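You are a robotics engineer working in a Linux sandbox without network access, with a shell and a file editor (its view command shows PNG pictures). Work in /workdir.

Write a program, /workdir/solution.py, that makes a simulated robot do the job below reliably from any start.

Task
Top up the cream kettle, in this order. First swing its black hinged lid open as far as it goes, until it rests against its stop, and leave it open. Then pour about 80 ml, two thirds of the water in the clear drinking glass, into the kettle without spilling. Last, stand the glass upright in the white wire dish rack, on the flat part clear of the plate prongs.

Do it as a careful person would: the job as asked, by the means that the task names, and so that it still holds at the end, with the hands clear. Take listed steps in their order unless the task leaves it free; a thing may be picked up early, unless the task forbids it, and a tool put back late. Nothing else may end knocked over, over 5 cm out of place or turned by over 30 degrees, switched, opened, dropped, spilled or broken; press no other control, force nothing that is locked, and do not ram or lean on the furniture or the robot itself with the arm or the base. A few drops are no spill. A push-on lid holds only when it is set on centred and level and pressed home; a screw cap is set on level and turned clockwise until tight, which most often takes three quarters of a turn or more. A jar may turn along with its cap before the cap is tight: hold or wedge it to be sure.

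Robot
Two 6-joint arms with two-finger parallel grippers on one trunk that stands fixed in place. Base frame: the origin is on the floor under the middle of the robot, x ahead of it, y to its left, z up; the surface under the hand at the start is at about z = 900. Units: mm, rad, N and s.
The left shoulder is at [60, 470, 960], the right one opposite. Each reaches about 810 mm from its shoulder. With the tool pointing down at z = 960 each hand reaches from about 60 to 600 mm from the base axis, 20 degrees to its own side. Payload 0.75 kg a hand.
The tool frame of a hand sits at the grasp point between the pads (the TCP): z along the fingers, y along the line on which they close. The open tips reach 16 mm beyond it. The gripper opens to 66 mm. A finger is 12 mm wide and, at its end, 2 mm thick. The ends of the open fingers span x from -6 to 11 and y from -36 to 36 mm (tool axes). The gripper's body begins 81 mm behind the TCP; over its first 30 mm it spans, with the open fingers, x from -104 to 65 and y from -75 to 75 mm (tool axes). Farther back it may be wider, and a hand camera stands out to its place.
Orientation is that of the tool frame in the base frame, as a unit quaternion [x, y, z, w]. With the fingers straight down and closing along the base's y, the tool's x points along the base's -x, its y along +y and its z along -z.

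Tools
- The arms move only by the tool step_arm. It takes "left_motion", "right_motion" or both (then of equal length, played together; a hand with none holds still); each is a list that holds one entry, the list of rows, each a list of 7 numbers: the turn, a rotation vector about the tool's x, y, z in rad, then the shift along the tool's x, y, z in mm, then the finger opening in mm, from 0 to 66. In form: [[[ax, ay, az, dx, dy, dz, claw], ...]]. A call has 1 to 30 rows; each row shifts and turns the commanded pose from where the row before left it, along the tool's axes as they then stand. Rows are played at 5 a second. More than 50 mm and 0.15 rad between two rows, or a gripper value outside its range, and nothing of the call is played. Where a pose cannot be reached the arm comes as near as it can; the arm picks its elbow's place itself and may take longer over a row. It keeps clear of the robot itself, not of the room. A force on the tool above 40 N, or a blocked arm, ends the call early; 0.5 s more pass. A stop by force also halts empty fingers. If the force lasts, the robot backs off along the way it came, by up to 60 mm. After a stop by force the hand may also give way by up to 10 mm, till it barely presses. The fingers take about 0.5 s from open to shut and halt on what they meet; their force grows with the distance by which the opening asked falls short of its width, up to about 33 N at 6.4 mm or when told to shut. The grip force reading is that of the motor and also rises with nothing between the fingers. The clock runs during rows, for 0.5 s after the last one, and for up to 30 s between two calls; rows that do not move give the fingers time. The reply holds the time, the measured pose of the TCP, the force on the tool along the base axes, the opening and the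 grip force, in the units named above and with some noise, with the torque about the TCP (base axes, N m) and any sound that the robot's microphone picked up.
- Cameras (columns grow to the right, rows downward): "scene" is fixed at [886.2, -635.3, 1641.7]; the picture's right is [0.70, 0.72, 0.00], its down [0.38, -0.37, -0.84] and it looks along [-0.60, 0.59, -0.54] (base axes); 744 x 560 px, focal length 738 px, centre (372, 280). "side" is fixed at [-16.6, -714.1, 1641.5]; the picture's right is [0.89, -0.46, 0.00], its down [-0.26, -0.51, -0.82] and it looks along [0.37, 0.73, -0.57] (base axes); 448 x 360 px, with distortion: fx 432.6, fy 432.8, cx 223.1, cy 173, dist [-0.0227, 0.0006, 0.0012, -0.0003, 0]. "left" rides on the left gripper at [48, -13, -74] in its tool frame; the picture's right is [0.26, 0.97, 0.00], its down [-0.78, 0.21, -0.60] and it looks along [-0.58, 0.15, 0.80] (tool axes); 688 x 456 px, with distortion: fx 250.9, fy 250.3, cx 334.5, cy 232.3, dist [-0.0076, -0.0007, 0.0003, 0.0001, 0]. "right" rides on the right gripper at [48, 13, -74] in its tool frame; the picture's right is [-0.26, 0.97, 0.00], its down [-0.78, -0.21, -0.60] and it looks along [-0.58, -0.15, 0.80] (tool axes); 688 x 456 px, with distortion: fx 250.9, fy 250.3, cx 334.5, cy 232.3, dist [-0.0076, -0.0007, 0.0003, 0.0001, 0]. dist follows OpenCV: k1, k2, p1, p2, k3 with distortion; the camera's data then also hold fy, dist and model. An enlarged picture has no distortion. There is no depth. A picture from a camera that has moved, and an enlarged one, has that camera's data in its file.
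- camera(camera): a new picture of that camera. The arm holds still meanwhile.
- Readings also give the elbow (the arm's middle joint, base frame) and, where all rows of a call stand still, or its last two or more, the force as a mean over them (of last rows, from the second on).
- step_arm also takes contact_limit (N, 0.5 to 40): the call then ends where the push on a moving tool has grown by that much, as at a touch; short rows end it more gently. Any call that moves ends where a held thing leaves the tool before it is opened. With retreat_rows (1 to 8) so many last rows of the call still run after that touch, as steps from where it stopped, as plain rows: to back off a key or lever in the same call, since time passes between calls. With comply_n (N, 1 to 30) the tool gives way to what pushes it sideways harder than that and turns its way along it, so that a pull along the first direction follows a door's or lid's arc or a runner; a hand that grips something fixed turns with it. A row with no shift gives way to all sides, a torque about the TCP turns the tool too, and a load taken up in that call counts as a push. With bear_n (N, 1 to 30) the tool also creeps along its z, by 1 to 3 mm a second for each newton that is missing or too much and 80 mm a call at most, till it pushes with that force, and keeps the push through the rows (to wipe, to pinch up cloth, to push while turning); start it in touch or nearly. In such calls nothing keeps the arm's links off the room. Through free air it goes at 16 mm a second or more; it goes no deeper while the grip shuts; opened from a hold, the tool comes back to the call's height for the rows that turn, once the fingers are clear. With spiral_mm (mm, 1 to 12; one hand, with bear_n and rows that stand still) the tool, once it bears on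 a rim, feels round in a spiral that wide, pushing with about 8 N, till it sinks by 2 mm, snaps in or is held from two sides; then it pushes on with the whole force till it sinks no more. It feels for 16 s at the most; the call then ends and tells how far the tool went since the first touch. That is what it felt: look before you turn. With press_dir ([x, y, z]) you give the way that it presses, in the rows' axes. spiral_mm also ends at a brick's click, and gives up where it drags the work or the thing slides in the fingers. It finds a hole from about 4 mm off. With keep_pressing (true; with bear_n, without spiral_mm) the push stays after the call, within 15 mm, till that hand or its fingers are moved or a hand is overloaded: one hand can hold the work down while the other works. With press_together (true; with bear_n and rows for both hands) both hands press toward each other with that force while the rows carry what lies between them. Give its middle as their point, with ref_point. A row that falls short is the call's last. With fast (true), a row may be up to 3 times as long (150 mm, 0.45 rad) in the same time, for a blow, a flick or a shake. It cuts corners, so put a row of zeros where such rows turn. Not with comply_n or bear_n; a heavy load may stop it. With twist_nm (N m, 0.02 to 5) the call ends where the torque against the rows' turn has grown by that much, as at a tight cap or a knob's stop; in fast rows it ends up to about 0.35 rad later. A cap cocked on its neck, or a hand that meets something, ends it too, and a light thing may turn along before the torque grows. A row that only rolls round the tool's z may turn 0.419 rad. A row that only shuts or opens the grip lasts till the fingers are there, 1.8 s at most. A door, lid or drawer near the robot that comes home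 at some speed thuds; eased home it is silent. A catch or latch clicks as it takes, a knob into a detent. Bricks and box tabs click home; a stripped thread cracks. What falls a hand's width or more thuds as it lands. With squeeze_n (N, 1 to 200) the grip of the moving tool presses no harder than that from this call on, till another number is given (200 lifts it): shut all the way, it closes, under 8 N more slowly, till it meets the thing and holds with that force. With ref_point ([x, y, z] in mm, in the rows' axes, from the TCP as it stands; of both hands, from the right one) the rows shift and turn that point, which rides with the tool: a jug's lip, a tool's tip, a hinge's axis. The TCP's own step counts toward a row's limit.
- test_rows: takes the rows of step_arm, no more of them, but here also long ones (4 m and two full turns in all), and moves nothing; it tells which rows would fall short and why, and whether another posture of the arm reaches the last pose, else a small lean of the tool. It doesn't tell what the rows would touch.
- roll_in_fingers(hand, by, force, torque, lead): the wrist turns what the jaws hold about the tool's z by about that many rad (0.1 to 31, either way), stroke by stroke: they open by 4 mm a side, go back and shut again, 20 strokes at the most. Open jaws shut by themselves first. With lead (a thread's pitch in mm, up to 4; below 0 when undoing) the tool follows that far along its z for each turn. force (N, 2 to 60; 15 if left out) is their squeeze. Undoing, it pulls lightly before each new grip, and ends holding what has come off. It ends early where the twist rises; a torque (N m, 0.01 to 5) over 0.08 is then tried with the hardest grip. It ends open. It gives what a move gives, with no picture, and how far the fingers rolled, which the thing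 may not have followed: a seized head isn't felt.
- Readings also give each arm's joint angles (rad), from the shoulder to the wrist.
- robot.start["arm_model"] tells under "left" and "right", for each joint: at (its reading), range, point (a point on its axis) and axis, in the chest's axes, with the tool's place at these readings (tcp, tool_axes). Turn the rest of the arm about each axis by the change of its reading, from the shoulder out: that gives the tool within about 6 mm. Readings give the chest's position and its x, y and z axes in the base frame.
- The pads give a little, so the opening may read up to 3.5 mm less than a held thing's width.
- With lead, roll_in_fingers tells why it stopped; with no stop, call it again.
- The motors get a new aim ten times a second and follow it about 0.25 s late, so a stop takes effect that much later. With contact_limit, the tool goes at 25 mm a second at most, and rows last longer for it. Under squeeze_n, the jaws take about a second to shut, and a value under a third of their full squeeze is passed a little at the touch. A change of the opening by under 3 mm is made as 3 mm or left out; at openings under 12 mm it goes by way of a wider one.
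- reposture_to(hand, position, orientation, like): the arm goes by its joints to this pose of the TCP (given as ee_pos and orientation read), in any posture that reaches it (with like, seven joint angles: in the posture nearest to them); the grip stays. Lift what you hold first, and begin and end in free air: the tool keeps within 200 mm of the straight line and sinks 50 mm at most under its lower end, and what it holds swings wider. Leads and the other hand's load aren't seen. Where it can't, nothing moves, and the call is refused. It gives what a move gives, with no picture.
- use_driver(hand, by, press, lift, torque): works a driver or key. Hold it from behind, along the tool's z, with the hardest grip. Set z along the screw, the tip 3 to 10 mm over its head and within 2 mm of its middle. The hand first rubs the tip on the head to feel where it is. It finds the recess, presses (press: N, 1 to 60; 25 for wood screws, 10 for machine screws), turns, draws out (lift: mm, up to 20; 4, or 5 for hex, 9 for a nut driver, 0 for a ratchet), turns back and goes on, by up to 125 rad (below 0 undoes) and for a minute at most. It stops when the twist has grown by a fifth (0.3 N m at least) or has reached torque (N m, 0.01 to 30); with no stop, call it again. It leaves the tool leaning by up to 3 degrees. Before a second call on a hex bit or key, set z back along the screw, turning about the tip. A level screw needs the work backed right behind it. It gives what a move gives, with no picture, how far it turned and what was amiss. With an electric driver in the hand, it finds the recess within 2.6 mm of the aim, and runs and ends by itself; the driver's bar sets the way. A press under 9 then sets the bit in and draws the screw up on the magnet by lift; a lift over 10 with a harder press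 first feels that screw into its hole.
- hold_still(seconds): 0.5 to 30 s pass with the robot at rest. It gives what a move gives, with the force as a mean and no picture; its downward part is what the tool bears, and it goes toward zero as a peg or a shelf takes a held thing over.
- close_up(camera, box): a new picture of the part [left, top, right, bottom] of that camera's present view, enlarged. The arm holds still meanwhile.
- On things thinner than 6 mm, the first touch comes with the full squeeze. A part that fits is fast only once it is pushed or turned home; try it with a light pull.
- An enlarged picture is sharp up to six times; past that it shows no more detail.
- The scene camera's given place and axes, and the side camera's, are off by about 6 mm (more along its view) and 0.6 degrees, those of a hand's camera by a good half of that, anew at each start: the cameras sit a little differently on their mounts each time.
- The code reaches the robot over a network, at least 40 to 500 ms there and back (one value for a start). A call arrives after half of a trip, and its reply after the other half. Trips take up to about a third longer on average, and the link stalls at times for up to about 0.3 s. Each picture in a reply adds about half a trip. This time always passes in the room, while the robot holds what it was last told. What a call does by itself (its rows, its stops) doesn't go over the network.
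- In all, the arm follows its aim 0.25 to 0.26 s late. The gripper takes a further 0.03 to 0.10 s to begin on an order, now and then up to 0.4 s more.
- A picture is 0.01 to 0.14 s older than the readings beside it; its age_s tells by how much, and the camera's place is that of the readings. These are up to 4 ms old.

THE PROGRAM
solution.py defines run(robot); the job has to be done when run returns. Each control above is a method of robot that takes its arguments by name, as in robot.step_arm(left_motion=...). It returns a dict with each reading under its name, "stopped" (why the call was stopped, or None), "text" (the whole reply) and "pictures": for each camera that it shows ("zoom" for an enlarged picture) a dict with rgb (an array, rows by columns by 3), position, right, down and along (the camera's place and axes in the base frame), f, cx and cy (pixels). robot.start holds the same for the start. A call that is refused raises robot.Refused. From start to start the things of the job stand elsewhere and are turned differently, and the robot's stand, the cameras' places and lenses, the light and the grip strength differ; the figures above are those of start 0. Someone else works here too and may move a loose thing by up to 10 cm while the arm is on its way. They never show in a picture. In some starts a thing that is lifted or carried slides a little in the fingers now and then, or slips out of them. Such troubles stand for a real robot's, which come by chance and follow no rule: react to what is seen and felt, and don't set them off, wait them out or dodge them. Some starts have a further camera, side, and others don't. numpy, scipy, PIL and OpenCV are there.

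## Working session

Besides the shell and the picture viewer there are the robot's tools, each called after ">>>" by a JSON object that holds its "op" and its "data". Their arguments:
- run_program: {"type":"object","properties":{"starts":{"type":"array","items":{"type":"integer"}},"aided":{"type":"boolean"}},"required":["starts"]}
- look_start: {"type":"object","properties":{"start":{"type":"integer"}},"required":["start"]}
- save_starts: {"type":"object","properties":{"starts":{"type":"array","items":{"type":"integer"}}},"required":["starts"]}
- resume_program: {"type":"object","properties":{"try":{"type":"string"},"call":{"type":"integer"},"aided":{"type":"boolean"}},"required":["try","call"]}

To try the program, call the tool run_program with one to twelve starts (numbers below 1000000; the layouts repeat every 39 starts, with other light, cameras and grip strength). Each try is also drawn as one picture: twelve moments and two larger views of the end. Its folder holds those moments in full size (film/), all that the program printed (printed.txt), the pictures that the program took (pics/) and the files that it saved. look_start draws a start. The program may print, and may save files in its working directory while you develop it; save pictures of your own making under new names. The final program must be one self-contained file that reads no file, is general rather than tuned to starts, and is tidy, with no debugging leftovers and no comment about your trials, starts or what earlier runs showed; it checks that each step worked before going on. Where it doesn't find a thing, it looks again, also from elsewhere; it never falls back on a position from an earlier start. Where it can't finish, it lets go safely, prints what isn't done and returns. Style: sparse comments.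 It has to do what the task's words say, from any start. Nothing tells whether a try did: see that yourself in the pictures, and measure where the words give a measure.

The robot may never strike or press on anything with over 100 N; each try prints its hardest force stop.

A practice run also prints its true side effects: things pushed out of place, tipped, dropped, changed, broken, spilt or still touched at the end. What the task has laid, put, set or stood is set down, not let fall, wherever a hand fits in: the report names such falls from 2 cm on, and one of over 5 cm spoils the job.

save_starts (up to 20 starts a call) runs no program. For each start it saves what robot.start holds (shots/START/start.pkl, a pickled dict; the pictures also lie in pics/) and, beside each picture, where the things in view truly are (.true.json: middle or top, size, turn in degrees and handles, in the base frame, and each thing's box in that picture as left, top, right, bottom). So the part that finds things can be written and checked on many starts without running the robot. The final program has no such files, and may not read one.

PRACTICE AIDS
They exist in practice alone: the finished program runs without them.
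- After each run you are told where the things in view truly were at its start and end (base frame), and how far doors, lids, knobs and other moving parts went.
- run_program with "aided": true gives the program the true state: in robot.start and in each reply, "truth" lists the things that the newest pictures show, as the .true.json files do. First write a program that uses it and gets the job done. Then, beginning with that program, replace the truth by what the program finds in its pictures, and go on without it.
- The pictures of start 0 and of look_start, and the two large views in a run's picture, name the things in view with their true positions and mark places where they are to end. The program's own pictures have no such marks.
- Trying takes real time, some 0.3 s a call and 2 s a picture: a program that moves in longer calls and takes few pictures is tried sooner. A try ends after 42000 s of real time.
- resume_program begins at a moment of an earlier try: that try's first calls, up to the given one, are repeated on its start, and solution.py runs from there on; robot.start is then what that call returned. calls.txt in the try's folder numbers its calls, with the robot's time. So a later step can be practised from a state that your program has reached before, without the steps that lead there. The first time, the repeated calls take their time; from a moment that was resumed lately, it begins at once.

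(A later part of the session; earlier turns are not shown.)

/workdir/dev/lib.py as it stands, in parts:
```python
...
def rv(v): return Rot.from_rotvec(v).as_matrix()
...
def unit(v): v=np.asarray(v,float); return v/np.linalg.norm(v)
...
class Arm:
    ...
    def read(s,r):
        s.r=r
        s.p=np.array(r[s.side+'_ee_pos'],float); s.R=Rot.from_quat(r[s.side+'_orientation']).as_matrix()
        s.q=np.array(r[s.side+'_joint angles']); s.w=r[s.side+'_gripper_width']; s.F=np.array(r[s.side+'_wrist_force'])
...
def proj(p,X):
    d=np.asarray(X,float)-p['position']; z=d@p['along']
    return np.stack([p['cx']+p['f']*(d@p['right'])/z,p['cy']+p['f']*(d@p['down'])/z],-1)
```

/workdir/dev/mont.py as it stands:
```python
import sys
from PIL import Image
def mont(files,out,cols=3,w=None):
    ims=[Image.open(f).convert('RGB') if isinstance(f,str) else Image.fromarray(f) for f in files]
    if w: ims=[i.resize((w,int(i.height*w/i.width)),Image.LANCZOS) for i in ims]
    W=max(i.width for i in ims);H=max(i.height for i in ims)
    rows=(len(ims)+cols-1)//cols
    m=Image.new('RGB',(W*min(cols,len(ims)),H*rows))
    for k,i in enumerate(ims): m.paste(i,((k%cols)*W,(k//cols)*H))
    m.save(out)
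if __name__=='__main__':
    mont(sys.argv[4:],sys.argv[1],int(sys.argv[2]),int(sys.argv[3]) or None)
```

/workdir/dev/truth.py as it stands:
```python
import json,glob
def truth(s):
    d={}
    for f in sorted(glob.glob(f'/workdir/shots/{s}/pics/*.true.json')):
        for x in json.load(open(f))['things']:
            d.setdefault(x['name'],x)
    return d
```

>>> {"op": "run_program", "data": {"starts": [3,7,12,14], "aided": true}}

```text
start 3: the program ran to its end; ended at 60 s after 52 calls; force stops 0; side effects: kettle lid was not taken as far as it goes; picture: runs/004_start3/film.png
truly, at the start (base frame, mm): kettle lid middle [362.0, -107.0, 1099.0], turned to -0.0 degrees (shut 0.0, open 82.0); drinking glass middle [410.0, 198.0, 956.0], turned 101.0 degrees; kettle middle [334.0, -101.0, 998.0], turned 169.0 degrees; rack top [595.0, 310.0, 928.0], turned -90.0 degrees; sponge middle [450.0, 605.0, 916.0]; dishwasher tablet middle [567.0, -432.0, 911.0], turned -86.0 degrees; dishwasher tablet middle [570.0, -470.0, 911.0], turned -83.0 degrees; tablet dish middle [570.0, -470.0, 917.0], turned -86.0 degrees; dishwasher tablet middle [573.0, -508.0, 911.0], turned -80.0 degrees; mug middle [565.0, -325.0, 947.0], turned -130.0 degrees; steel scourer middle [563.0, 606.0, 915.0]; washing-up liquid middle [665.0, 605.0, 1012.0], turned -15.0 degrees; carrot end middle [615.0, -665.0, 914.0], turned -80.0 degrees; carrot end middle [595.0, -700.0, 918.0], turned 50.0 degrees
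truly, at the end (base frame, mm): kettle lid middle [362.0, -107.0, 1099.0], turned to -0.0 degrees (shut 0.0, open 82.0); drinking glass middle [410.0, 198.0, 956.0], turned 101.0 degrees; kettle middle [334.0, -101.0, 998.0], turned 169.0 degrees; rack top [595.0, 310.0, 928.0], turned -90.0 degrees; sponge middle [450.0, 605.0, 916.0]; steel scourer middle [563.0, 606.0, 915.0]; washing-up liquid middle [665.0, 605.0, 1012.0], turned -15.0 degrees; dishwasher tablet middle [567.0, -432.0, 911.0], turned -86.0 degrees; dishwasher tablet middle [570.0, -470.0, 911.0], turned -83.0 degrees; tablet dish middle [570.0, -470.0, 917.0], turned -86.0 degrees; dishwasher tablet middle [573.0, -508.0, 911.0], turned -80.0 degrees; mug middle [565.0, -325.0, 947.0], turned -130.0 degrees
truly, parts that move: kettle lid turns from 0 (shut) to 82 (open) degrees: -0 at the start, -0 to -0 on the way, -0 at the end; kettle switch turns from 0 (shut) to 14 (open) degrees: -0 at the start, -0 to -0 on the way, -0 at the end; dishwasher program dial turns from 0 (shut) to 240 (open) degrees: 0 at the start, 0 to 0 on the way, 0 at the end
 0.   -0.29  0.    1.16 -0.    2.09 -0.01]
left t 26.7 cmd [ 292.44   25.9  1229.  ] err [  1.06 147.3    9.2 ] rot [-0.6  -1.95 21.38] F [ -8.7  12.6 -16.6] w 66.0 q [ 0.93  0.26  0.    0.58 -0.06  2.2   0.17]
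left t 28.0 cmd [ 320.27  -27.26 1209.  ] err [ 21.83 154.06  -2.4 ] rot [ 1.06 -0.85 20.88] F [ 13.9 -18.7  18.2] w 66.0 q [ 0.92  0.21  0.    0.82 -0.09  1.77  0.16]
left t 29.3 cmd [ 334.18  -53.84 1169.  ] err [ 31.92 161.54  -1.1 ] rot [ 1.12 -0.86 20.42] F [ 11.2 -15.1  10.1] w 66.0 q [ 0.92  0.04  0.    1.27 -0.13  1.24  0.19]
left t 31.7 cmd [ 334.18  -53.84 1209.  ] err [ 31.52 160.94  -5.7 ] rot [ 1.19 -1.01 20.93] F [ 0.4 -1.6 -8.2] w 66.0 q [ 0.94  0.02  0.    1.21 -0.17  1.23 -0.84]
left t 36.0 cmd [ 334.18  -53.84 1209.  ] err [ 31.52 161.34  -3.4 ] rot [ 1.05 -1.22 20.84] F [  9.3 -11.2   7.7] w 66.0 q [ 0.94  0.02  0.    1.21 -0.16  1.23  1.25]
left t 38.0 cmd [ 334.18  -53.84 1219.  ] err [ 26.82 166.84   8.6 ] rot [-0.69 -1.39 21.04] F [ -6.4  16.2 -15.2] w 66.0 q [ 1.09  0.14  0.    0.99 -0.54  1.52  0.78]
left t 40.5 cmd [ 334.18  -53.84 1219.  ] err [ 26.22 167.44   9.1 ] rot [-0.39 -2.06 21.23] F [-11.6   8.8 -14.6] w 66.0 q [ 0.75  0.04  0.    1.11  0.3   1.34 -0.48]
left t 42.5 cmd [ 292.44   25.9  1229.  ] err [  2.06 146.9    7.9 ] rot [-1.09 -1.94 20.49] F [-12.   16.1 -21.5] w 66.0 q [ 0.92  0.24  0.    0.61 -0.05  2.18  0.16]
left t 46.2 cmd [ 300.  470. 1260.] err [-159.1  120.7   -2.8] rot [-1.22 -2.12 20.6 ] F [ -1.5  -5.3 -15.4] w 66.0 q [-1.22 -0.53  0.    1.36  0.21  2.19 -0.72]
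left t 48.3 cmd [ 400.  330. 1200.] err [-116.2  164.4    5.4] rot [-1.17 -1.31 20.8 ] F [ -8.4   0.5 -10.5] w 66.0 q [-0.13 -0.34  0.    1.42  0.02  2.04 -0.1 ]
left t 49.5 cmd [ 450.  300. 1150.] err [-101.3  184.8    3.9] rot [-0.75 -0.28 20.83] F [10.8  1.1  9.2] w 66.0 q [-0.07 -0.36  0.    1.65  0.03  1.59 -0.05]
left t 50.8 cmd [ 520.  300. 1150.] err [-113.7  206.5    7.1] rot [-1.08 -1.07 20.74] F [-10.2  -2.4  -8.2] w 66.0 q [-0.14 -0.29  0.    1.62  0.07  1.36 -0.13]
left t 52.4 cmd [ 400.  330. 1150.] err [-107.7  165.2    3.9] rot [-1.1  -1.05 20.77] F [ 5.7 -1.1  8.6] w 66.0 q [-0.25 -0.83  0.    2.07  0.18  1.2  -0.24]
left t 55.4 cmd [ 400.  330. 1150.] err [-110.4  165.3    2.7] rot [-1.34 -1.13 21.29] F [2.8 2.8 1.8] w 66.0 q [-0.25 -0.84  0.    2.08  0.18  1.2  -1.45]
left t 60.3 cmd [ 400.  330. 1150.] err [-110.2  165.9    3.4] rot [-1.08 -1.57 20.62] F [3.2 2.8 2.9] w 66.0 q [-0.27 -0.84  0.    2.08  0.19  1.2   0.96]

start 7: the program ran to its end; ended at 65 s after 52 calls; force stops 0; side effects: kettle lid was not taken as far as it goes; picture: runs/004_start7/film.png
truly, at the start (base frame, mm): kettle lid middle [378.0, -55.0, 1099.0], turned to -0.0 degrees (shut 0.0, open 82.0); drinking glass middle [367.0, 320.0, 956.0], turned 115.0 degrees; kettle middle [351.0, -46.0, 998.0], turned 164.0 degrees; rack top [595.0, 310.0, 928.0], turned -90.0 degrees; sponge middle [450.0, 605.0, 916.0]; dishwasher tablet middle [567.0, -432.0, 911.0], turned -86.0 degrees; dishwasher tablet middle [570.0, -470.0, 911.0], turned -83.0 degrees; tablet dish middle [570.0, -470.0, 917.0], turned -86.0 degrees; dishwasher tablet middle [573.0, -508.0, 911.0], turned -80.0 degrees; steel scourer middle [563.0, 606.0, 915.0]; mug middle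 [565.0, -325.0, 947.0], turned -130.0 degrees; dishwasher program dial middle [255.0, 340.0, 777.0], turned to 0.0 degrees (shut 0.0, open 240.0); washing-up liquid middle [665.0, 605.0, 1012.0], turned -15.0 degrees; carrot end middle [615.0, -665.0, 914.0], turned -80.0 degrees; carrot end middle [595.0, -700.0, 918.0], turned 50.0 degrees
truly, at the end (base frame, mm): kettle lid middle [378.0, -55.0, 1099.0], turned to -0.0 degrees (shut 0.0, open 82.0); drinking glass middle [367.0, 320.0, 956.0], turned 115.0 degrees; kettle middle [351.0, -46.0, 998.0], turned 164.0 degrees; rack top [595.0, 310.0, 928.0], turned -90.0 degrees; sponge middle [450.0, 605.0, 916.0]; steel scourer middle [563.0, 606.0, 915.0]; dishwasher program dial middle [255.0, 340.0, 777.0], turned to 0.0 degrees (shut 0.0, open 240.0); washing-up liquid middle [665.0, 605.0, 1012.0], turned -15.0 degrees; dish rack middle [678.0, 310.0, 966.0], turned -90.0 degrees; dishwasher tablet middle [567.0, -432.0, 911.0], turned -86.0 degrees; dishwasher tablet middle [570.0, -470.0, 911.0], turned -83.0 degrees; tablet dish middle [570.0, -470.0, 917.0], turned -86.0 degrees; dishwasher tablet middle [573.0, -508.0, 911.0], turned -80.0 degrees; mug middle [565.0, -325.0, 947.0], turned -130.0 degrees
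truly, parts that move: kettle lid turns from 0 (shut) to 82 (open) degrees: -0 at the start, -0 to -0 on the way, -0 at the end; dishwasher program dial turns from 0 (shut) to 240 (open) degrees: 0 at the start, 0 to 0 on the way, 0 at the end; kettle switch turns from 0 (shut) to 14 (open) degrees: -0 at the start, -0 to -0 on the way, -0 at the end; top kitchen unit drawer slides from 0 (shut) to 460 (open) mm: 0 at the start, 0 to 0 on the way, 0 at the end
0.  -14.3] w 65.9 q [ 0.   -0.29  0.    1.16  0.    2.09  0.  ]
left t 28.9 cmd [ 300.29   73.3  1229.  ] err [ -1.29 101.     6.3 ] rot [-0.3  -1.74 15.48] F [-10.4  15.3 -21.8] w 65.9 q [ 0.91  0.26  0.    0.58 -0.04  2.19  0.13]
left t 30.4 cmd [ 331.37   21.98 1209.  ] err [ 15.43 102.52  -6.6 ] rot [ 1.34 -0.49 14.78] F [ 13.3 -18.4  17.8] w 65.9 q [ 0.91  0.23  0.    0.81 -0.07  1.77  0.11]
left t 31.8 cmd [ 346.91   -3.68 1169.  ] err [ 21.89 110.48  -6.6 ] rot [ 1.53 -0.52 14.57] F [ 11.6 -14.8   8.6] w 65.9 q [ 0.91  0.05  0.    1.28 -0.1   1.22  0.13]
left t 34.4 cmd [ 346.91   -3.68 1209.  ] err [ 21.29 109.28  -9.5 ] rot [ 1.48 -0.47 15.12] F [ 1.3 -1.4 -7.3] w 65.9 q [ 0.92  0.03  0.    1.22 -0.12  1.23 -0.9 ]
left t 38.8 cmd [ 346.91   -3.68 1209.  ] err [ 21.09 110.58  -5.8 ] rot [ 1.41 -0.76 14.83] F [ 4.5 -5.4  0.1] w 65.9 q [ 0.92  0.03  0.    1.21 -0.12  1.23  1.19]
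left t 41.1 cmd [ 346.91   -3.68 1219.  ] err [ 16.29 116.08   6.7 ] rot [-0.31 -1.25 14.99] F [ -6.9  15.2 -13.9] w 65.9 q [ 1.08  0.13  0.    1.   -0.52  1.49  0.74]
left t 43.6 cmd [ 346.91   -3.68 1219.  ] err [ 15.99 115.98   6.7 ] rot [-0.01 -1.5  15.35] F [-12.1   9.1 -13.5] w 65.9 q [ 0.73  0.06  0.    1.09  0.33  1.37 -0.52]
left t 46.0 cmd [ 300.29   73.3  1229.  ] err [ -1.79 101.7    6.4 ] rot [-0.59 -1.6  14.7 ] F [-11.8  14.6 -21. ] w 65.9 q [ 0.91  0.25  0.    0.6  -0.04  2.18  0.11]
left t 49.5 cmd [ 300.  470. 1260.] err [-106.7   86.2   -0.3] rot [-0.82 -1.79 14.69] F [ -4.6  -4.2 -13.9] w 65.9 q [-0.7  -0.52  0.    1.33  0.12  2.15 -0.37]
left t 51.6 cmd [ 400.  330. 1200.] err [-74.1 119.5   5.5] rot [-0.71 -1.39 15.18] F [ -9.8   1.8 -12.1] w 65.9 q [ 0.07 -0.21  0.    1.3   0.01  2.03 -0.01]
left t 53.1 cmd [ 450.  300. 1150.] err [-58.3 132.7   1.3] rot [-0.24  0.08 14.88] F [14.1 -0.1  9.3] w 65.9 q [ 0.11 -0.22  0.    1.52 -0.    1.58  0.02]
left t 54.5 cmd [ 520.  300. 1150.] err [-68.6 150.3   7. ] rot [-0.68 -0.8  14.95] F [-11.9  -1.6  -8.3] w 65.9 q [ 0.04 -0.15  0.    1.48  0.03  1.36 -0.05]
left t 56.3 cmd [ 400.  330. 1150.] err [-64.7 118.4   3.4] rot [-0.59 -0.81 14.84] F [8.1 1.3 8.2] w 65.9 q [ 0.06 -0.69  0.    2.01  0.03  1.11 -0.03]
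left t 59.3 cmd [ 400.  330. 1150.] err [-66.6 117.7   2.6] rot [-0.82 -0.89 15.3 ] F [ 8.3 -2.4  5.9] w 65.9 q [ 0.07 -0.7   0.    2.01  0.02  1.11 -1.23]
left t 64.3 cmd [ 400.  330. 1150.] err [-67.  117.9   2.3] rot [-0.54 -0.76 14.94] F [6.  1.2 0.1] w 65.9 q [ 0.07 -0.7   0.    2.02  0.02  1.11  1.2 ]

start 12: the program ran to its end; ended at 75 s after 52 calls; force stops 0; side effects: kettle lid was not taken as far as it goes; picture: runs/004_start12/film.png
truly, at the start (base frame, mm): kettle lid middle [380.0, -24.0, 1099.0], turned to -0.0 degrees (shut 0.0, open 82.0); drinking glass middle [438.0, 134.0, 956.0], turned 41.0 degrees; kettle middle [387.0, -52.0, 998.0], turned -76.0 degrees; rack top [595.0, 310.0, 928.0], turned -90.0 degrees; sponge middle [450.0, 605.0, 916.0]; dishwasher tablet middle [567.0, -432.0, 911.0], turned -86.0 degrees; dishwasher tablet middle [570.0, -470.0, 911.0], turned -83.0 degrees; tablet dish middle [570.0, -470.0, 917.0], turned -86.0 degrees; dishwasher tablet middle [573.0, -508.0, 911.0], turned -80.0 degrees; mug middle [565.0, -325.0, 947.0], turned -130.0 degrees; steel scourer middle [563.0, 606.0, 915.0]; dishwasher program dial middle [255.0, 340.0, 777.0], turned to 0.0 degrees (shut 0.0, open 240.0); washing-up liquid middle [665.0, 605.0, 1012.0], turned -15.0 degrees; kettle switch middle [299.0, -98.0, 922.0], turned to -0.0 degrees (shut 0.0, open 14.0); carrot end middle [615.0, -665.0, 914.0], turned -80.0 degrees; carrot end middle [595.0, -700.0, 918.0], turned 50.0 degrees
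truly, at the end (base frame, mm): kettle lid middle [380.0, -24.0, 1099.0], turned to -0.0 degrees (shut 0.0, open 82.0); drinking glass middle [438.0, 134.0, 956.0], turned 41.0 degrees; kettle middle [387.0, -52.0, 998.0], turned -76.0 degrees; rack top [595.0, 310.0, 928.0], turned -90.0 degrees; sponge middle [450.0, 605.0, 916.0]; steel scourer middle [563.0, 606.0, 915.0]; dish rack middle [678.0, 310.0, 966.0], turned -90.0 degrees; dishwasher program dial middle [255.0, 340.0, 777.0], turned to 0.0 degrees (shut 0.0, open 240.0); washing-up liquid middle [665.0, 605.0, 1012.0], turned -15.0 degrees; drip tray middle [678.0, 310.0, 906.0], turned -90.0 degrees
truly, parts that move: kettle lid turns from 0 (shut) to 82 (open) degrees: -0 at the start, -0 to -0 on the way, -0 at the end; dishwasher program dial turns from 0 (shut) to 240 (open) degrees: 0 at the start, 0 to 0 on the way, 0 at the end; kettle switch turns from 0 (shut) to 14 (open) degrees: -0 at the start, -0 to -0 on the way, -0 at the end; top kitchen unit drawer slides from 0 (shut) to 460 (open) mm: 0 at the start, 0 to 0 on the way, 0 at the end
-0.12] F [ -9.1  -2.1 -17.3] w 66.0 q [-0.   -0.29  0.    1.16  0.    2.09 -0.  ]
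left t 34.0 cmd [ 298.45  101.89 1229.  ] err [-0.45 66.51  2.4 ] rot [ 0.08 -1.34 10.76] F [-12.5  17.5 -23.9] w 66.0 q [ 0.92  0.28  0.    0.58 -0.04  2.19  0.08]
left t 35.7 cmd [ 331.07   51.54 1209.  ] err [12.23 67.36 -8.  ] rot [ 1.58 -0.01 10.29] F [ 15.2 -19.1  19.4] w 66.0 q [ 0.92  0.24  0.    0.8  -0.05  1.78  0.07]
left t 37.5 cmd [ 347.38   26.36 1169.  ] err [15.22 72.14 -6.9 ] rot [ 1.37  0.06 10.13] F [ 10.5 -15.8  11.5] w 66.0 q [ 0.92  0.06  0.    1.27 -0.07  1.23  0.09]
left t 40.5 cmd [ 347.38   26.36 1209.  ] err [ 16.72  70.24 -13.7 ] rot [ 1.6   0.12 10.5 ] F [ 2.6 -4.5 -3. ] w 66.0 q [ 0.92  0.04  0.    1.21 -0.09  1.22 -0.94]
left t 45.3 cmd [ 347.38   26.36 1209.  ] err [16.22 71.44 -9.5 ] rot [ 1.47 -0.29 10.02] F [ 0.6 -1.6 -5.6] w 66.0 q [ 0.92  0.04  0.    1.2  -0.08  1.23  1.14]
left t 47.9 cmd [ 347.38   26.36 1219.  ] err [13.32 76.64  2.5 ] rot [-0.46 -0.58 10.44] F [ -7.4  17.8 -17.2] w 66.0 q [ 1.08  0.14  0.    1.01 -0.48  1.46  0.71]
left t 50.9 cmd [ 347.38   26.36 1219.  ] err [11.42 76.34  2.6 ] rot [ 0.04 -1.4  10.8 ] F [-14.3  11.1 -16.6] w 66.0 q [ 0.74  0.08  0.    1.07  0.36  1.38 -0.56]
left t 53.7 cmd [ 298.45  101.89 1229.  ] err [-0.25 67.51  3.6 ] rot [-0.32 -1.39 10.24] F [-12.9  17.6 -23.7] w 66.0 q [ 0.92  0.27  0.    0.58 -0.03  2.19  0.08]
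left t 57.6 cmd [ 300.  470. 1260.] err [-66.   62.1  -4. ] rot [-0.77 -0.82 10.07] F [ -4.   -2.4 -13.6] w 66.0 q [-0.4  -0.45  0.    1.31  0.07  2.1  -0.19]
left t 59.9 cmd [ 400.  330. 1200.] err [-43.8  84.    3.5] rot [-0.57 -0.6  10.6 ] F [-13.    3.3 -14.1] w 66.0 q [ 0.18 -0.09  0.    1.18  0.01  2.04  0.02]
left t 61.7 cmd [ 450.  300. 1150.] err [-31.4  89.5  -3.2] rot [-0.35  0.66 10.34] F [17.8 -2.9 11.6] w 66.0 q [ 0.22 -0.11  0.    1.42 -0.01  1.57  0.05]
left t 63.5 cmd [ 520.  300. 1150.] err [-41.  101.2   2.8] rot [-0.18 -0.   10.21] F [-14.5   1.4 -10.4] w 66.0 q [ 0.16 -0.04  0.    1.36  0.01  1.38 -0.01]
left t 65.7 cmd [ 400.  330. 1150.] err [-37.9  81.8  -0.6] rot [-0.5   0.05 10.29] F [ 9.  -0.1 10. ] w 66.0 q [ 0.2  -0.58  0.    1.96 -0.01  1.07  0.04]
left t 69.1 cmd [ 400.  330. 1150.] err [-39.9  80.5  -1.4] rot [-0.49  0.06 10.45] F [ 0.   0.6 -4.6] w 66.0 q [ 0.21 -0.59  0.    1.96 -0.03  1.07 -1.17]
left t 74.5 cmd [ 400.  330. 1150.] err [-39.7  80.8  -0.6] rot [-0.29 -0.26  9.99] F [ 5.8 -3.4  3.7] w 66.0 q [ 0.21 -0.59  0.    1.96 -0.02  1.07  1.26]

start 14: the program ran to its end; ended at 67 s after 52 calls; force stops 0; side effects: kettle lid was not taken as far as it goes; picture: runs/004_start14/film.png
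truly, at the start (base frame, mm): kettle lid middle [377.0, 10.0, 1099.0], turned to -0.0 degrees (shut 0.0, open 82.0); drinking glass middle [274.0, 250.0, 956.0], turned -10.0 degrees; kettle middle [369.0, 37.0, 998.0], turned 108.0 degrees; rack top [595.0, 310.0, 928.0], turned -90.0 degrees; sponge middle [450.0, 605.0, 916.0]; dishwasher tablet middle [567.0, -432.0, 911.0], turned -86.0 degrees; dishwasher tablet middle [570.0, -470.0, 911.0], turned -83.0 degrees; tablet dish middle [570.0, -470.0, 917.0], turned -86.0 degrees; dishwasher tablet middle [573.0, -508.0, 911.0], turned -80.0 degrees; mug middle [565.0, -325.0, 947.0], turned -130.0 degrees; steel scourer middle [563.0, 606.0, 915.0]; dishwasher program dial middle [255.0, 340.0, 777.0], turned to 0.0 degrees (shut 0.0, open 240.0); washing-up liquid middle [665.0, 605.0, 1012.0], turned -15.0 degrees; carrot end middle [615.0, -665.0, 914.0], turned -80.0 degrees; carrot end middle [595.0, -700.0, 918.0], turned 50.0 degrees
truly, at the end (base frame, mm): kettle lid middle [377.0, 10.0, 1099.0], turned to -0.0 degrees (shut 0.0, open 82.0); drinking glass middle [274.0, 250.0, 956.0], turned -10.0 degrees; kettle middle [369.0, 37.0, 998.0], turned 108.0 degrees; rack top [595.0, 310.0, 928.0], turned -90.0 degrees; sponge middle [450.0, 605.0, 916.0]; kettle switch middle [453.0, 90.0, 922.0], turned to -0.0 degrees (shut 0.0, open 14.0); dish rack middle [678.0, 310.0, 966.0], turned -90.0 degrees; steel scourer middle [563.0, 606.0, 915.0]; drip tray middle [678.0, 310.0, 906.0], turned -90.0 degrees; dishwasher program dial middle [255.0, 340.0, 777.0], turned to 0.0 degrees (shut 0.0, open 240.0); washing-up liquid middle [665.0, 605.0, 1012.0], turned -15.0 degrees
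truly, parts that move: kettle lid turns from 0 (shut) to 82 (open) degrees: -0 at the start, -0 to -0 on the way, -0 at the end; dishwasher program dial turns from 0 (shut) to 240 (open) degrees: 0 at the start, 0 to 0 on the way, 0 at the end; kettle switch turns from 0 (shut) to 14 (open) degrees: -0 at the start, -0 to -0 on the way, -0 at the end
 0.2 -1.6] rot [ 0.    0.13 -0.  ] F [ -7.3   0.9 -16.8] w 66.1 q [-0.   -0.29  0.    1.17  0.    2.09 -0.  ]
left t 30.6 cmd [ 291.88  133.51 1229.  ] err [ 0.12 27.89 -1.1 ] rot [ 0.33 -0.77  4.69] F [-10.9  17.2 -23.1] w 66.1 q [ 0.94  0.28  0.    0.58 -0.02  2.19  0.04]
left t 32.1 cmd [ 325.93   84.11 1209.  ] err [  5.77  24.59 -11.5 ] rot [1.84 0.32 4.47] F [ 14.2 -18.9  18.6] w 66.1 q [ 0.94  0.24  0.    0.8  -0.03  1.78  0.04]
left t 33.6 cmd [ 342.95   59.4  1169.  ] err [  7.45  26.9  -10.4 ] rot [1.71 0.23 4.33] F [ 11.4 -14.1   9.8] w 66.1 q [ 0.94  0.07  0.    1.27 -0.04  1.22  0.04]
left t 36.3 cmd [ 342.95   59.4  1209.  ] err [  6.95  25.8  -17.2 ] rot [2.02 0.43 4.53] F [-1.1  0.2 -9.3] w 66.1 q [ 0.94  0.05  0.    1.21 -0.05  1.22 -1.  ]
left t 40.8 cmd [ 342.95   59.4  1209.  ] err [  7.55  25.9  -12.6 ] rot [1.58 0.02 4.39] F [ 7.4 -9.8  7.1] w 66.1 q [ 0.94  0.04  0.    1.2  -0.05  1.22  1.09]
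left t 43.0 cmd [ 342.95   59.4  1219.  ] err [ 4.15 31.1  -0.6 ] rot [ 0.01 -0.19  4.73] F [ -4.3  13.3 -11.1] w 66.1 q [ 1.11  0.13  0.    1.02 -0.46  1.45  0.67]
left t 45.7 cmd [ 342.95   59.4  1219.  ] err [ 3.05 30.9  -2.1 ] rot [ 0.38 -0.76  4.69] F [-13.6  10.6 -15.7] w 66.1 q [ 0.77  0.1   0.    1.06  0.39  1.4  -0.6 ]
left t 48.0 cmd [ 291.88  133.51 1229.  ] err [-0.08 27.19 -0.9 ] rot [ 0.19 -0.83  4.23] F [-10.9  17.6 -22. ] w 66.1 q [ 0.94  0.28  0.    0.58 -0.02  2.19  0.03]
left t 51.3 cmd [ 300.  470. 1260.] err [-23.9  26.4  -4.7] rot [-0.37  0.13  4.22] F [-0.5 -1.  -9.1] w 66.1 q [-0.14 -0.35  0.    1.24  0.02  2.09 -0.05]
left t 53.3 cmd [ 400.  330. 1200.] err [-16.7  37.5   1.4] rot [-0.19 -0.43  4.94] F [-14.3   5.7 -17.8] w 66.1 q [0.31 0.05 0.   1.02 0.   2.06 0.04]
left t 54.8 cmd [ 450.  300. 1150.] err [-10.3  39.   -5.6] rot [0.25 1.06 4.59] F [18.1 -5.6 10.8] w 66.1 q [ 0.34  0.02  0.    1.29 -0.02  1.6   0.07]
left t 56.2 cmd [ 520.  300. 1150.] err [-17.7  43.7  -0.3] rot [0.25 0.48 4.37] F [-16.1   3.6 -10.5] w 66.1 q [ 0.28  0.1   0.    1.21 -0.01  1.41  0.01]
left t 58.2 cmd [ 400.  330. 1150.] err [-13.2  35.1  -3.7] rot [-0.02  0.36  4.43] F [10.6 -2.6  8.8] w 66.1 q [ 0.33 -0.46  0.    1.88 -0.04  1.03  0.07]
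left t 61.3 cmd [ 400.  330. 1150.] err [-14.4  33.7  -3.4] rot [0.08 0.3  4.39] F [ 4.  -2.9 -2.1] w 66.1 q [ 0.34 -0.46  0.    1.89 -0.05  1.03 -1.14]
left t 66.5 cmd [ 400.  330. 1150.] err [-14.2  34.8  -3. ] rot [0.15 0.25 4.57] F [4.1 0.4 1.6] w 66.1 q [ 0.34 -0.47  0.    1.89 -0.05  1.03  1.3 ]
```

```bash
cd /workdir
ls runs/004_start3/pics | head -30 | tr '\n' ' '; python3 dev/mont.py dev/v.png 3 0 runs/004_start{7,12,14}/pics/003_zoom.png runs/004_start{7,12,14}/pics/004_zoom.png
```

```text
000_left.json 000_left.png 000_right.json 000_right.png 000_scene.json 000_scene.png 000_side.json 000_side.png 001_zoom.json 001_zoom.png 002_zoom.json 002_zoom.png 003_zoom.json 003_zoom.png 004_zoom.json 004_zoom.png 007_right.json 007_right.png 010_right.json 010_right.png 012_right.json 012_right.png 014_right.json 014_right.png 017_right.json 017_right.png 019_right.json 019_right.png 021_right.json 021_right.png 
```

View /workdir/dev/v.png

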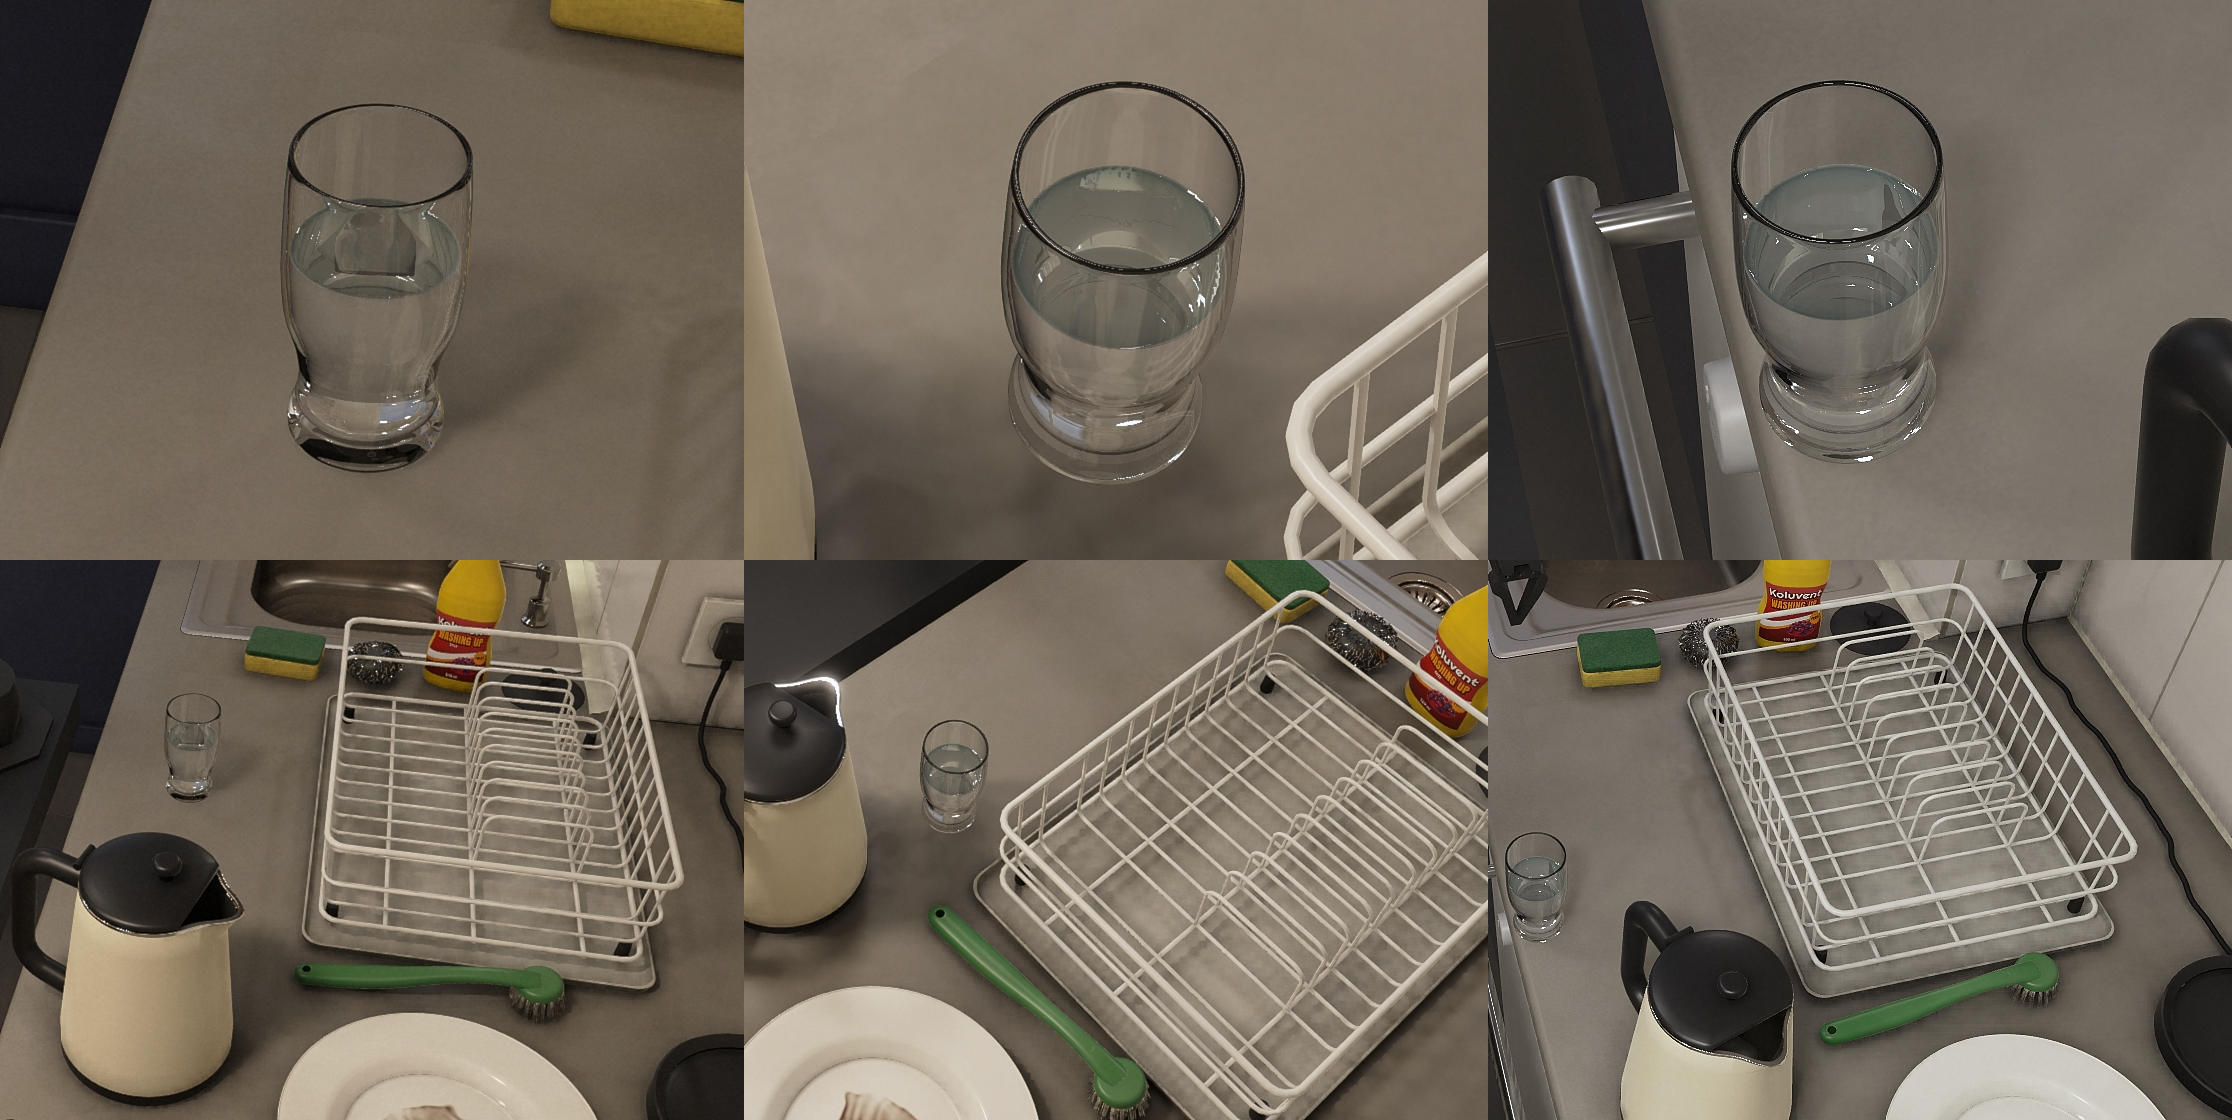

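```bash
cd /workdir; cat > dev/io_.py <<'E'
import json,numpy as np,cv2,pickle,glob,sys
sys.path.insert(0,'/workdir/dev')
from lib import *
from truth import truth
def load(f):
    f=f.replace('.png','').replace('.json','')
    p=json.load(open(f+'.json'))
    for k in ('position','right','down','along'): p[k]=np.array(p[k])
    p['rgb']=cv2.imread(f+'.png')[:,:,::-1].copy()
    return p
def save(f,im): cv2.imwrite(f,np.ascontiguousarray(im[:,:,::-1]))
def plane(p,o,ex,ey,xs,ys):
    X=np.asarray(o,float)+xs[None,:,None]*np.asarray(ex,float)+ys[:,None,None]*np.asarray(ey,float)
    u=proj(p,X).astype(np.float32)
    return cv2.remap(p['rgb'],u[...,0],u[...,1],cv2.INTER_CUBIC)
E
python3 - <<'E'
import sys; sys.path.insert(0,'dev')
from io_ import *
T,log=pickle.load(open('runs/004_start12/log.pkl','rb'))
seen={}
for s,cp,cR,r in log:
    for x in r['truth']: seen[x['name']]=x
for n in ('dish rack','drip tray','rack','kettle','kettle lid'): print(seen.get(n))
print(log[8][3]['text'])
print(open('runs/004_start12/calls.txt').read()[380:520])
ims=[]
for s in (7,12,14):
    p=load(f'runs/004_start{s}/pics/004_zoom')
    xs=np.arange(-200,200,0.625); ys=np.arange(260,-260,-0.625)
    im=plane(p,[678,310,926],[1,0,0],[0,1,0],xs,ys)
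    for v in range(-200,201,50):
        cv2.putText(im,str(v),(int((v+200)/.625),12),0,.4,(255,255,0)); cv2.line(im,(int((v+200)/.625),0),(int((v+200)/.625),20),(255,255,0))
    for v in range(-250,251,50):
        cv2.putText(im,str(v),(2,int((260-v)/.625)),0,.4,(255,255,0)); cv2.line(im,(0,int((260-v)/.625)),(20,int((260-v)/.625)),(255,255,0))
    ims.append(im)
save('dev/v.png',np.hstack(ims))
E
```

```text
{'name': 'dish rack', 'centre': [678.0, 310.0, 966.0], 'size': [420.0, 320.0, 125.0], 'yaw': -90.0, 'tilt': 0, 'foot_top_z': [904.0, 1029.0]}
{'name': 'drip tray', 'centre': [678.0, 310.0, 906.0], 'size': [445.0, 335.0, 12.0], 'yaw': -90.0, 'tilt': 0, 'foot_top_z': [900.0, 912.0]}
{'name': 'rack', 'top': [595.0, 310.0, 928.0], 'size': [380.0, 134.0], 'yaw': -90.0}
{'name': 'kettle', 'centre': [387.0, -52.0, 998.0], 'size': [219.0, 156.0, 196.0], 'yaw': -76.0, 'tilt': 0, 'foot_top_z': [900.0, 1096.0], 'handles': [[409.0, -142.0, 1013.0]]}
{'name': 'kettle lid', 'centre': [380.0, -24.0, 1099.0], 'handles': [[376.0, -9.0, 1122.0]], 'moves': 'turns', 'axis': [0.97, 0.24, 0.0], 'pivot': [394.0, -81.0, 1099.0], 'now': -0.0, 'shut_open': [0.0, 82.0]}
taken
rm
23 31.0 s step_arm
24 34.0 s step_arm
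25 34.2 s camera
26 35.7 s step_arm
27 36.0 s camera
28 37.5 s step_arm
29 37.8 s camera
30 40.5 s 
```

View /workdir/dev/v.png

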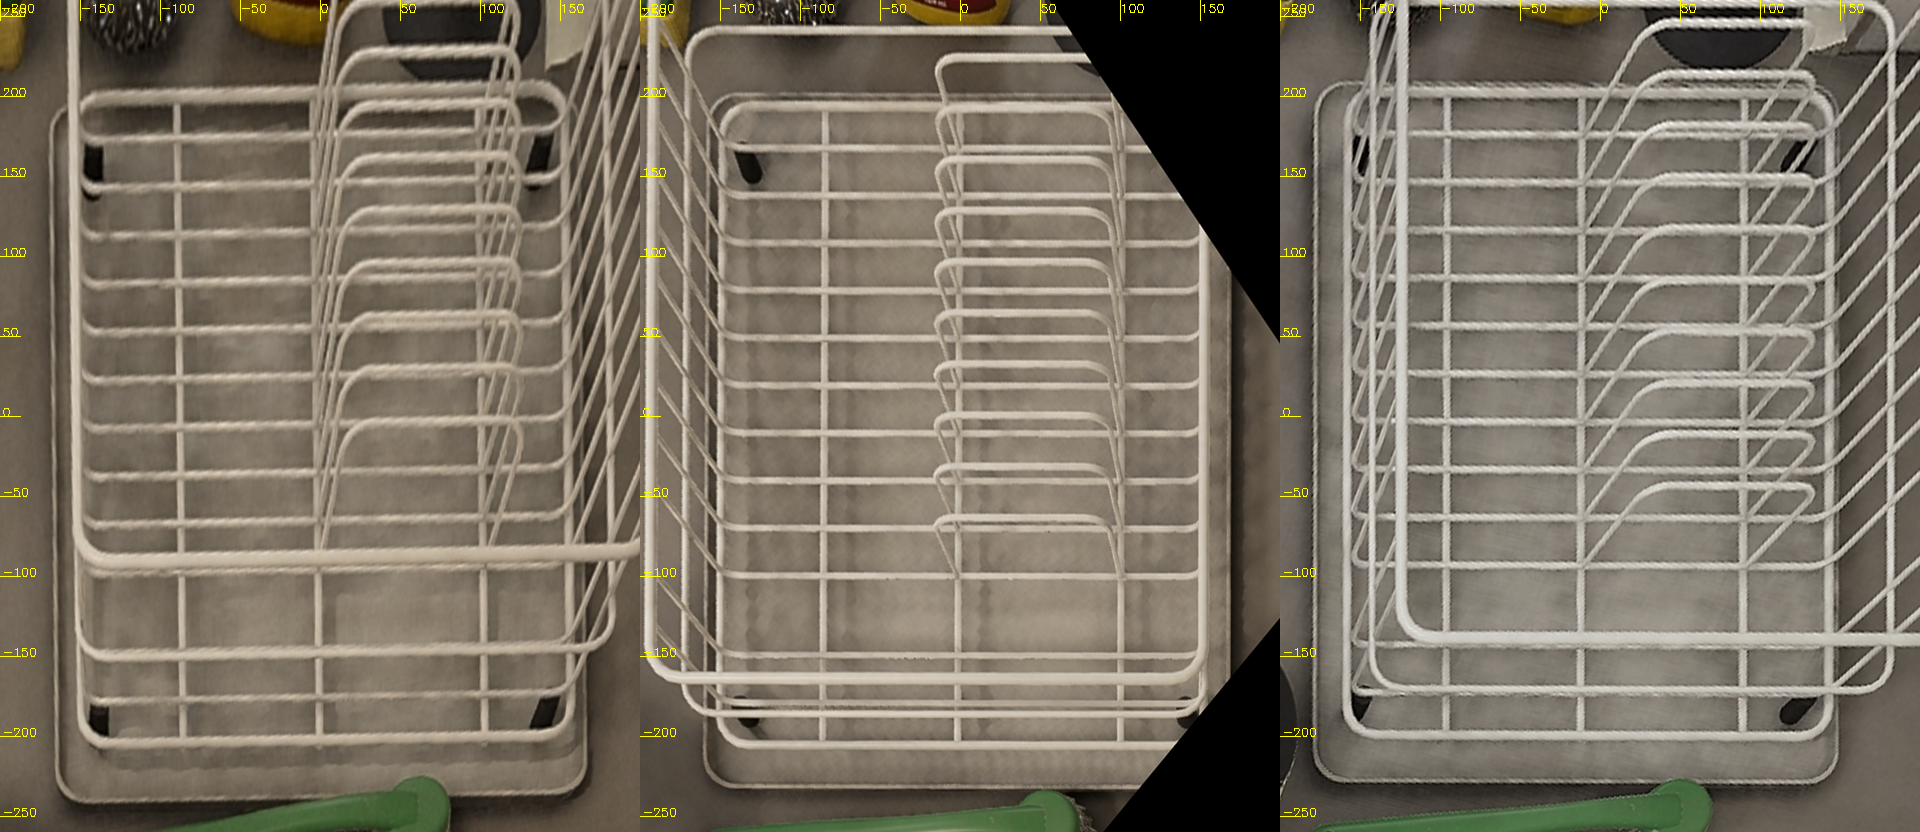

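```bash
cd /workdir; cat > dev/fit0.py <<'E'
from io_ import *
from scipy.optimize import least_squares
class View:
    def __init__(s,p):
        rgb=p['rgb']; s.f=p['f']; s.c=np.array([p['cx'],p['cy']])
        if 'dist' in p:
            K=np.array([[p['f'],0,p['cx']],[0,p['fy'],p['cy']],[0,0,1]]); K2=K.copy(); K2[1,1]=p['f']
            rgb=cv2.undistort(rgb,K,np.array(p['dist'],float),None,K2)
        s.rgb=rgb; s.C=np.array(p['position'],float)
        U,_,V=np.linalg.svd(np.array([p['right'],p['down'],p['along']])); s.R=U@V
        s.L=np.log(cv2.GaussianBlur(rgb.astype(np.float32).mean(2),(0,0),0.7)+8)
    def cam(s,e): return s.C+e[3:6], s.R@rv(e[:3]).T
    def proj(s,X,e=np.zeros(6)):
        C,R=s.cam(e); d=(X-C)@R.T
        return s.c+s.f*d[...,:2]/np.maximum(d[...,2:],1), d[...,2]
def samp(img,u):
    u=u.astype(np.float32); return cv2.remap(img,u[...,0],u[...,1],cv2.INTER_LINEAR,borderMode=cv2.BORDER_REPLICATE)
def match(v,e,X,T,kind,dia,reach):
    u,z=v.proj(X,e); t=v.proj(X+T,e)[0]-u; t/=np.linalg.norm(t,axis=1,keepdims=True)+1e-9
    n=np.c_[-t[:,1],t[:,0]]; s=np.arange(-reach,reach+.1,.5)
    def prof(off): 
        b=u[:,None]+(s[None]+off[:,None])[...,None]*n[:,None]
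        return (samp(v.L,b)+samp(v.L,b+1.5*t[:,None])+samp(v.L,b-1.5*t[:,None]))/3
    w=dia*v.f/np.maximum(z,1)/2
    k=kind[:,None]
    mid=(prof(w*.4)+prof(-w*.4))/2; a=prof(w+1.3); b=prof(-w-1.3)
    r=np.where(k==0,mid-np.maximum(a,b)*.7-np.minimum(a,b)*.3,np.where(k==1,np.minimum(a,b)*.7+np.maximum(a,b)*.3-mid,np.where(k==2,a-b,np.where(k==3,b-a,abs(a-b)))))
    sc=np.minimum(r,.25+.2*r)*np.exp(-.5*(s/(reach*.8))**2)
    i=np.clip(sc.argmax(1),1,len(s)-2); j=np.arange(len(X))
    y0,y1,y2=r[j,i-1],r[j,i],r[j,i+1]
    d=s[i]+.5*np.clip(.5*(y0-y2)/np.minimum(y0-2*y1+y2,-1e-6),-1,1)
    H,W=v.L.shape
    ok=(z>20)&(u[:,0]>3)&(u[:,0]<W-4)&(u[:,1]>3)&(u[:,1]<H-4)
    return u+d[:,None]*n,n,np.clip((y1-.03)/.12,0,1)*ok
def line(a,b,n):
    a=np.array(a,float);b=np.array(b,float); return a+np.linspace(0,1,n)[:,None]*(b-a),np.tile(unit(b-a),(n,1))
def draw(v,e,X,col=(255,0,0),im=None,k=1):
    if im is None: im=cv2.resize(v.rgb,None,fx=k,fy=k,interpolation=cv2.INTER_CUBIC)
    u,z=v.proj(X,e)
    for a in ((u[z>1]+.5)*k-.5):
        if abs(a).max()<5000: cv2.circle(im,(int(round(a[0])),int(round(a[1]))),1,col,-1)
    return im
E
cat > dev/rackcal.py <<'E'
from fit0 import *
names='tx ty tz mx my mz bx by bz fz l0 l1 l2 lz hz h0 h1'.split()
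m0=np.array([157,207,1026,153.5,203.5,975,150,200,924,926.5,-85,0,100,923,990,20,80]+[174,144.5,115,85,55,25,-5,-35,-65,-95,-144.5,-174])
def rack(m):
    P=[];D=[]
    def add(a,b,n,d): P.append(line(a,b,n)); D.extend([d]*n)
    for (a,b,z),d in zip(m[:9].reshape(3,3),(6,4,5)):
        for s in (1,-1):
            add([s*a,-180,z],[s*a,180,z],25,d); add([-130,s*b,z],[130,s*b,z],20,d)
    for y in m[17:]:
        add([-135,y,m[9]],[135,y,m[9]],14,3)
    for x in m[10:13]: add([x,-190,m[13]],[x,190,m[13]],25,3.5)
    for y in m[19:27]: add([25,y,m[14]],[75,y,m[14]],4,3)
    return np.vstack([p[0] for p in P])+[678,310,0],np.vstack([p[1] for p in P]),np.array(D,float)
V=[View(load(f'runs/004_start{s}/pics/004_zoom')) for s in (3,7,12,14)]
E=np.zeros((4,6)); m=m0.copy()
for i,v in enumerate(V):
    X,T,D=rack(m); best=[]
    R=v.L-cv2.GaussianBlur(v.L,(0,0),4)
    for dx in range(-20,21):
        for dy in range(-20,21):
            e=np.array([0,0,0,dx,dy,0.]); best.append((samp(R,v.proj(X,e)[0][None]).mean(),dx,dy))
    E[i,3:5]=max(best)[1:]
for reach in (8,6,4,3,3,2,2):
    X,T,D=rack(m); M=[match(v,e,X,T,np.zeros(len(X)),D,reach) for v,e in zip(V,E)]
    def res(p):
        X=rack(p[24:])[0]; e=p[:24].reshape(4,6)
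        return np.concatenate([((v.proj(X,a)[0]-q)*n).sum(1)*w for v,a,(q,n,w) in zip(V,e,M)]+[(e/[.02,.02,.02,15,15,15]).ravel(),(p[24:]-m0)/15,[(p[26]-1026)*20,(p[24]-157)*5,(p[25]-207)*5]])
    r=least_squares(res,np.r_[E.ravel(),m],loss='cauchy',f_scale=.5,x_scale='jac'); E=r.x[:24].reshape(4,6); m=r.x[24:]
print(dict(zip(names,m.round(1))),m[17:]); print(np.degrees(E[:,:3]),E[:,3:])
save('dev/v.png',np.hstack([draw(v,e,rack(m)[0]) for v,e in list(zip(V,E))[1:3]]))
E
python3 dev/rackcal.py
```

```text
{'tx': np.float64(157.1), 'ty': np.float64(207.0), 'tz': np.float64(1026.0), 'mx': np.float64(155.1), 'my': np.float64(205.2), 'mz': np.float64(977.3), 'bx': np.float64(151.6), 'by': np.float64(201.5), 'bz': np.float64(925.9), 'fz': np.float64(925.7), 'l0': np.float64(-87.6), 'l1': np.float64(-2.7), 'l2': np.float64(99.8), 'lz': np.float64(921.9), 'hz': np.float64(993.6), 'h0': np.float64(20.0), 'h1': np.float64(80.0)} [ 175.08  145.17  115.16   85.01   55.05   25.09   -4.92  -35.03  -65.04  -95.12 -145.08 -175.01]
[[-0.56 -0.33 -0.41]
 [ 0.25  0.52 -0.54]
 [ 0.27 -0.    0.16]
 [-0.19 -0.16  0.05]] [[ 0.04 -4.18 -0.6 ]
 [-2.13  5.9  -9.91]
 [ 2.56 -3.12  3.63]
 [ 3.05 -2.41  5.92]]
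```

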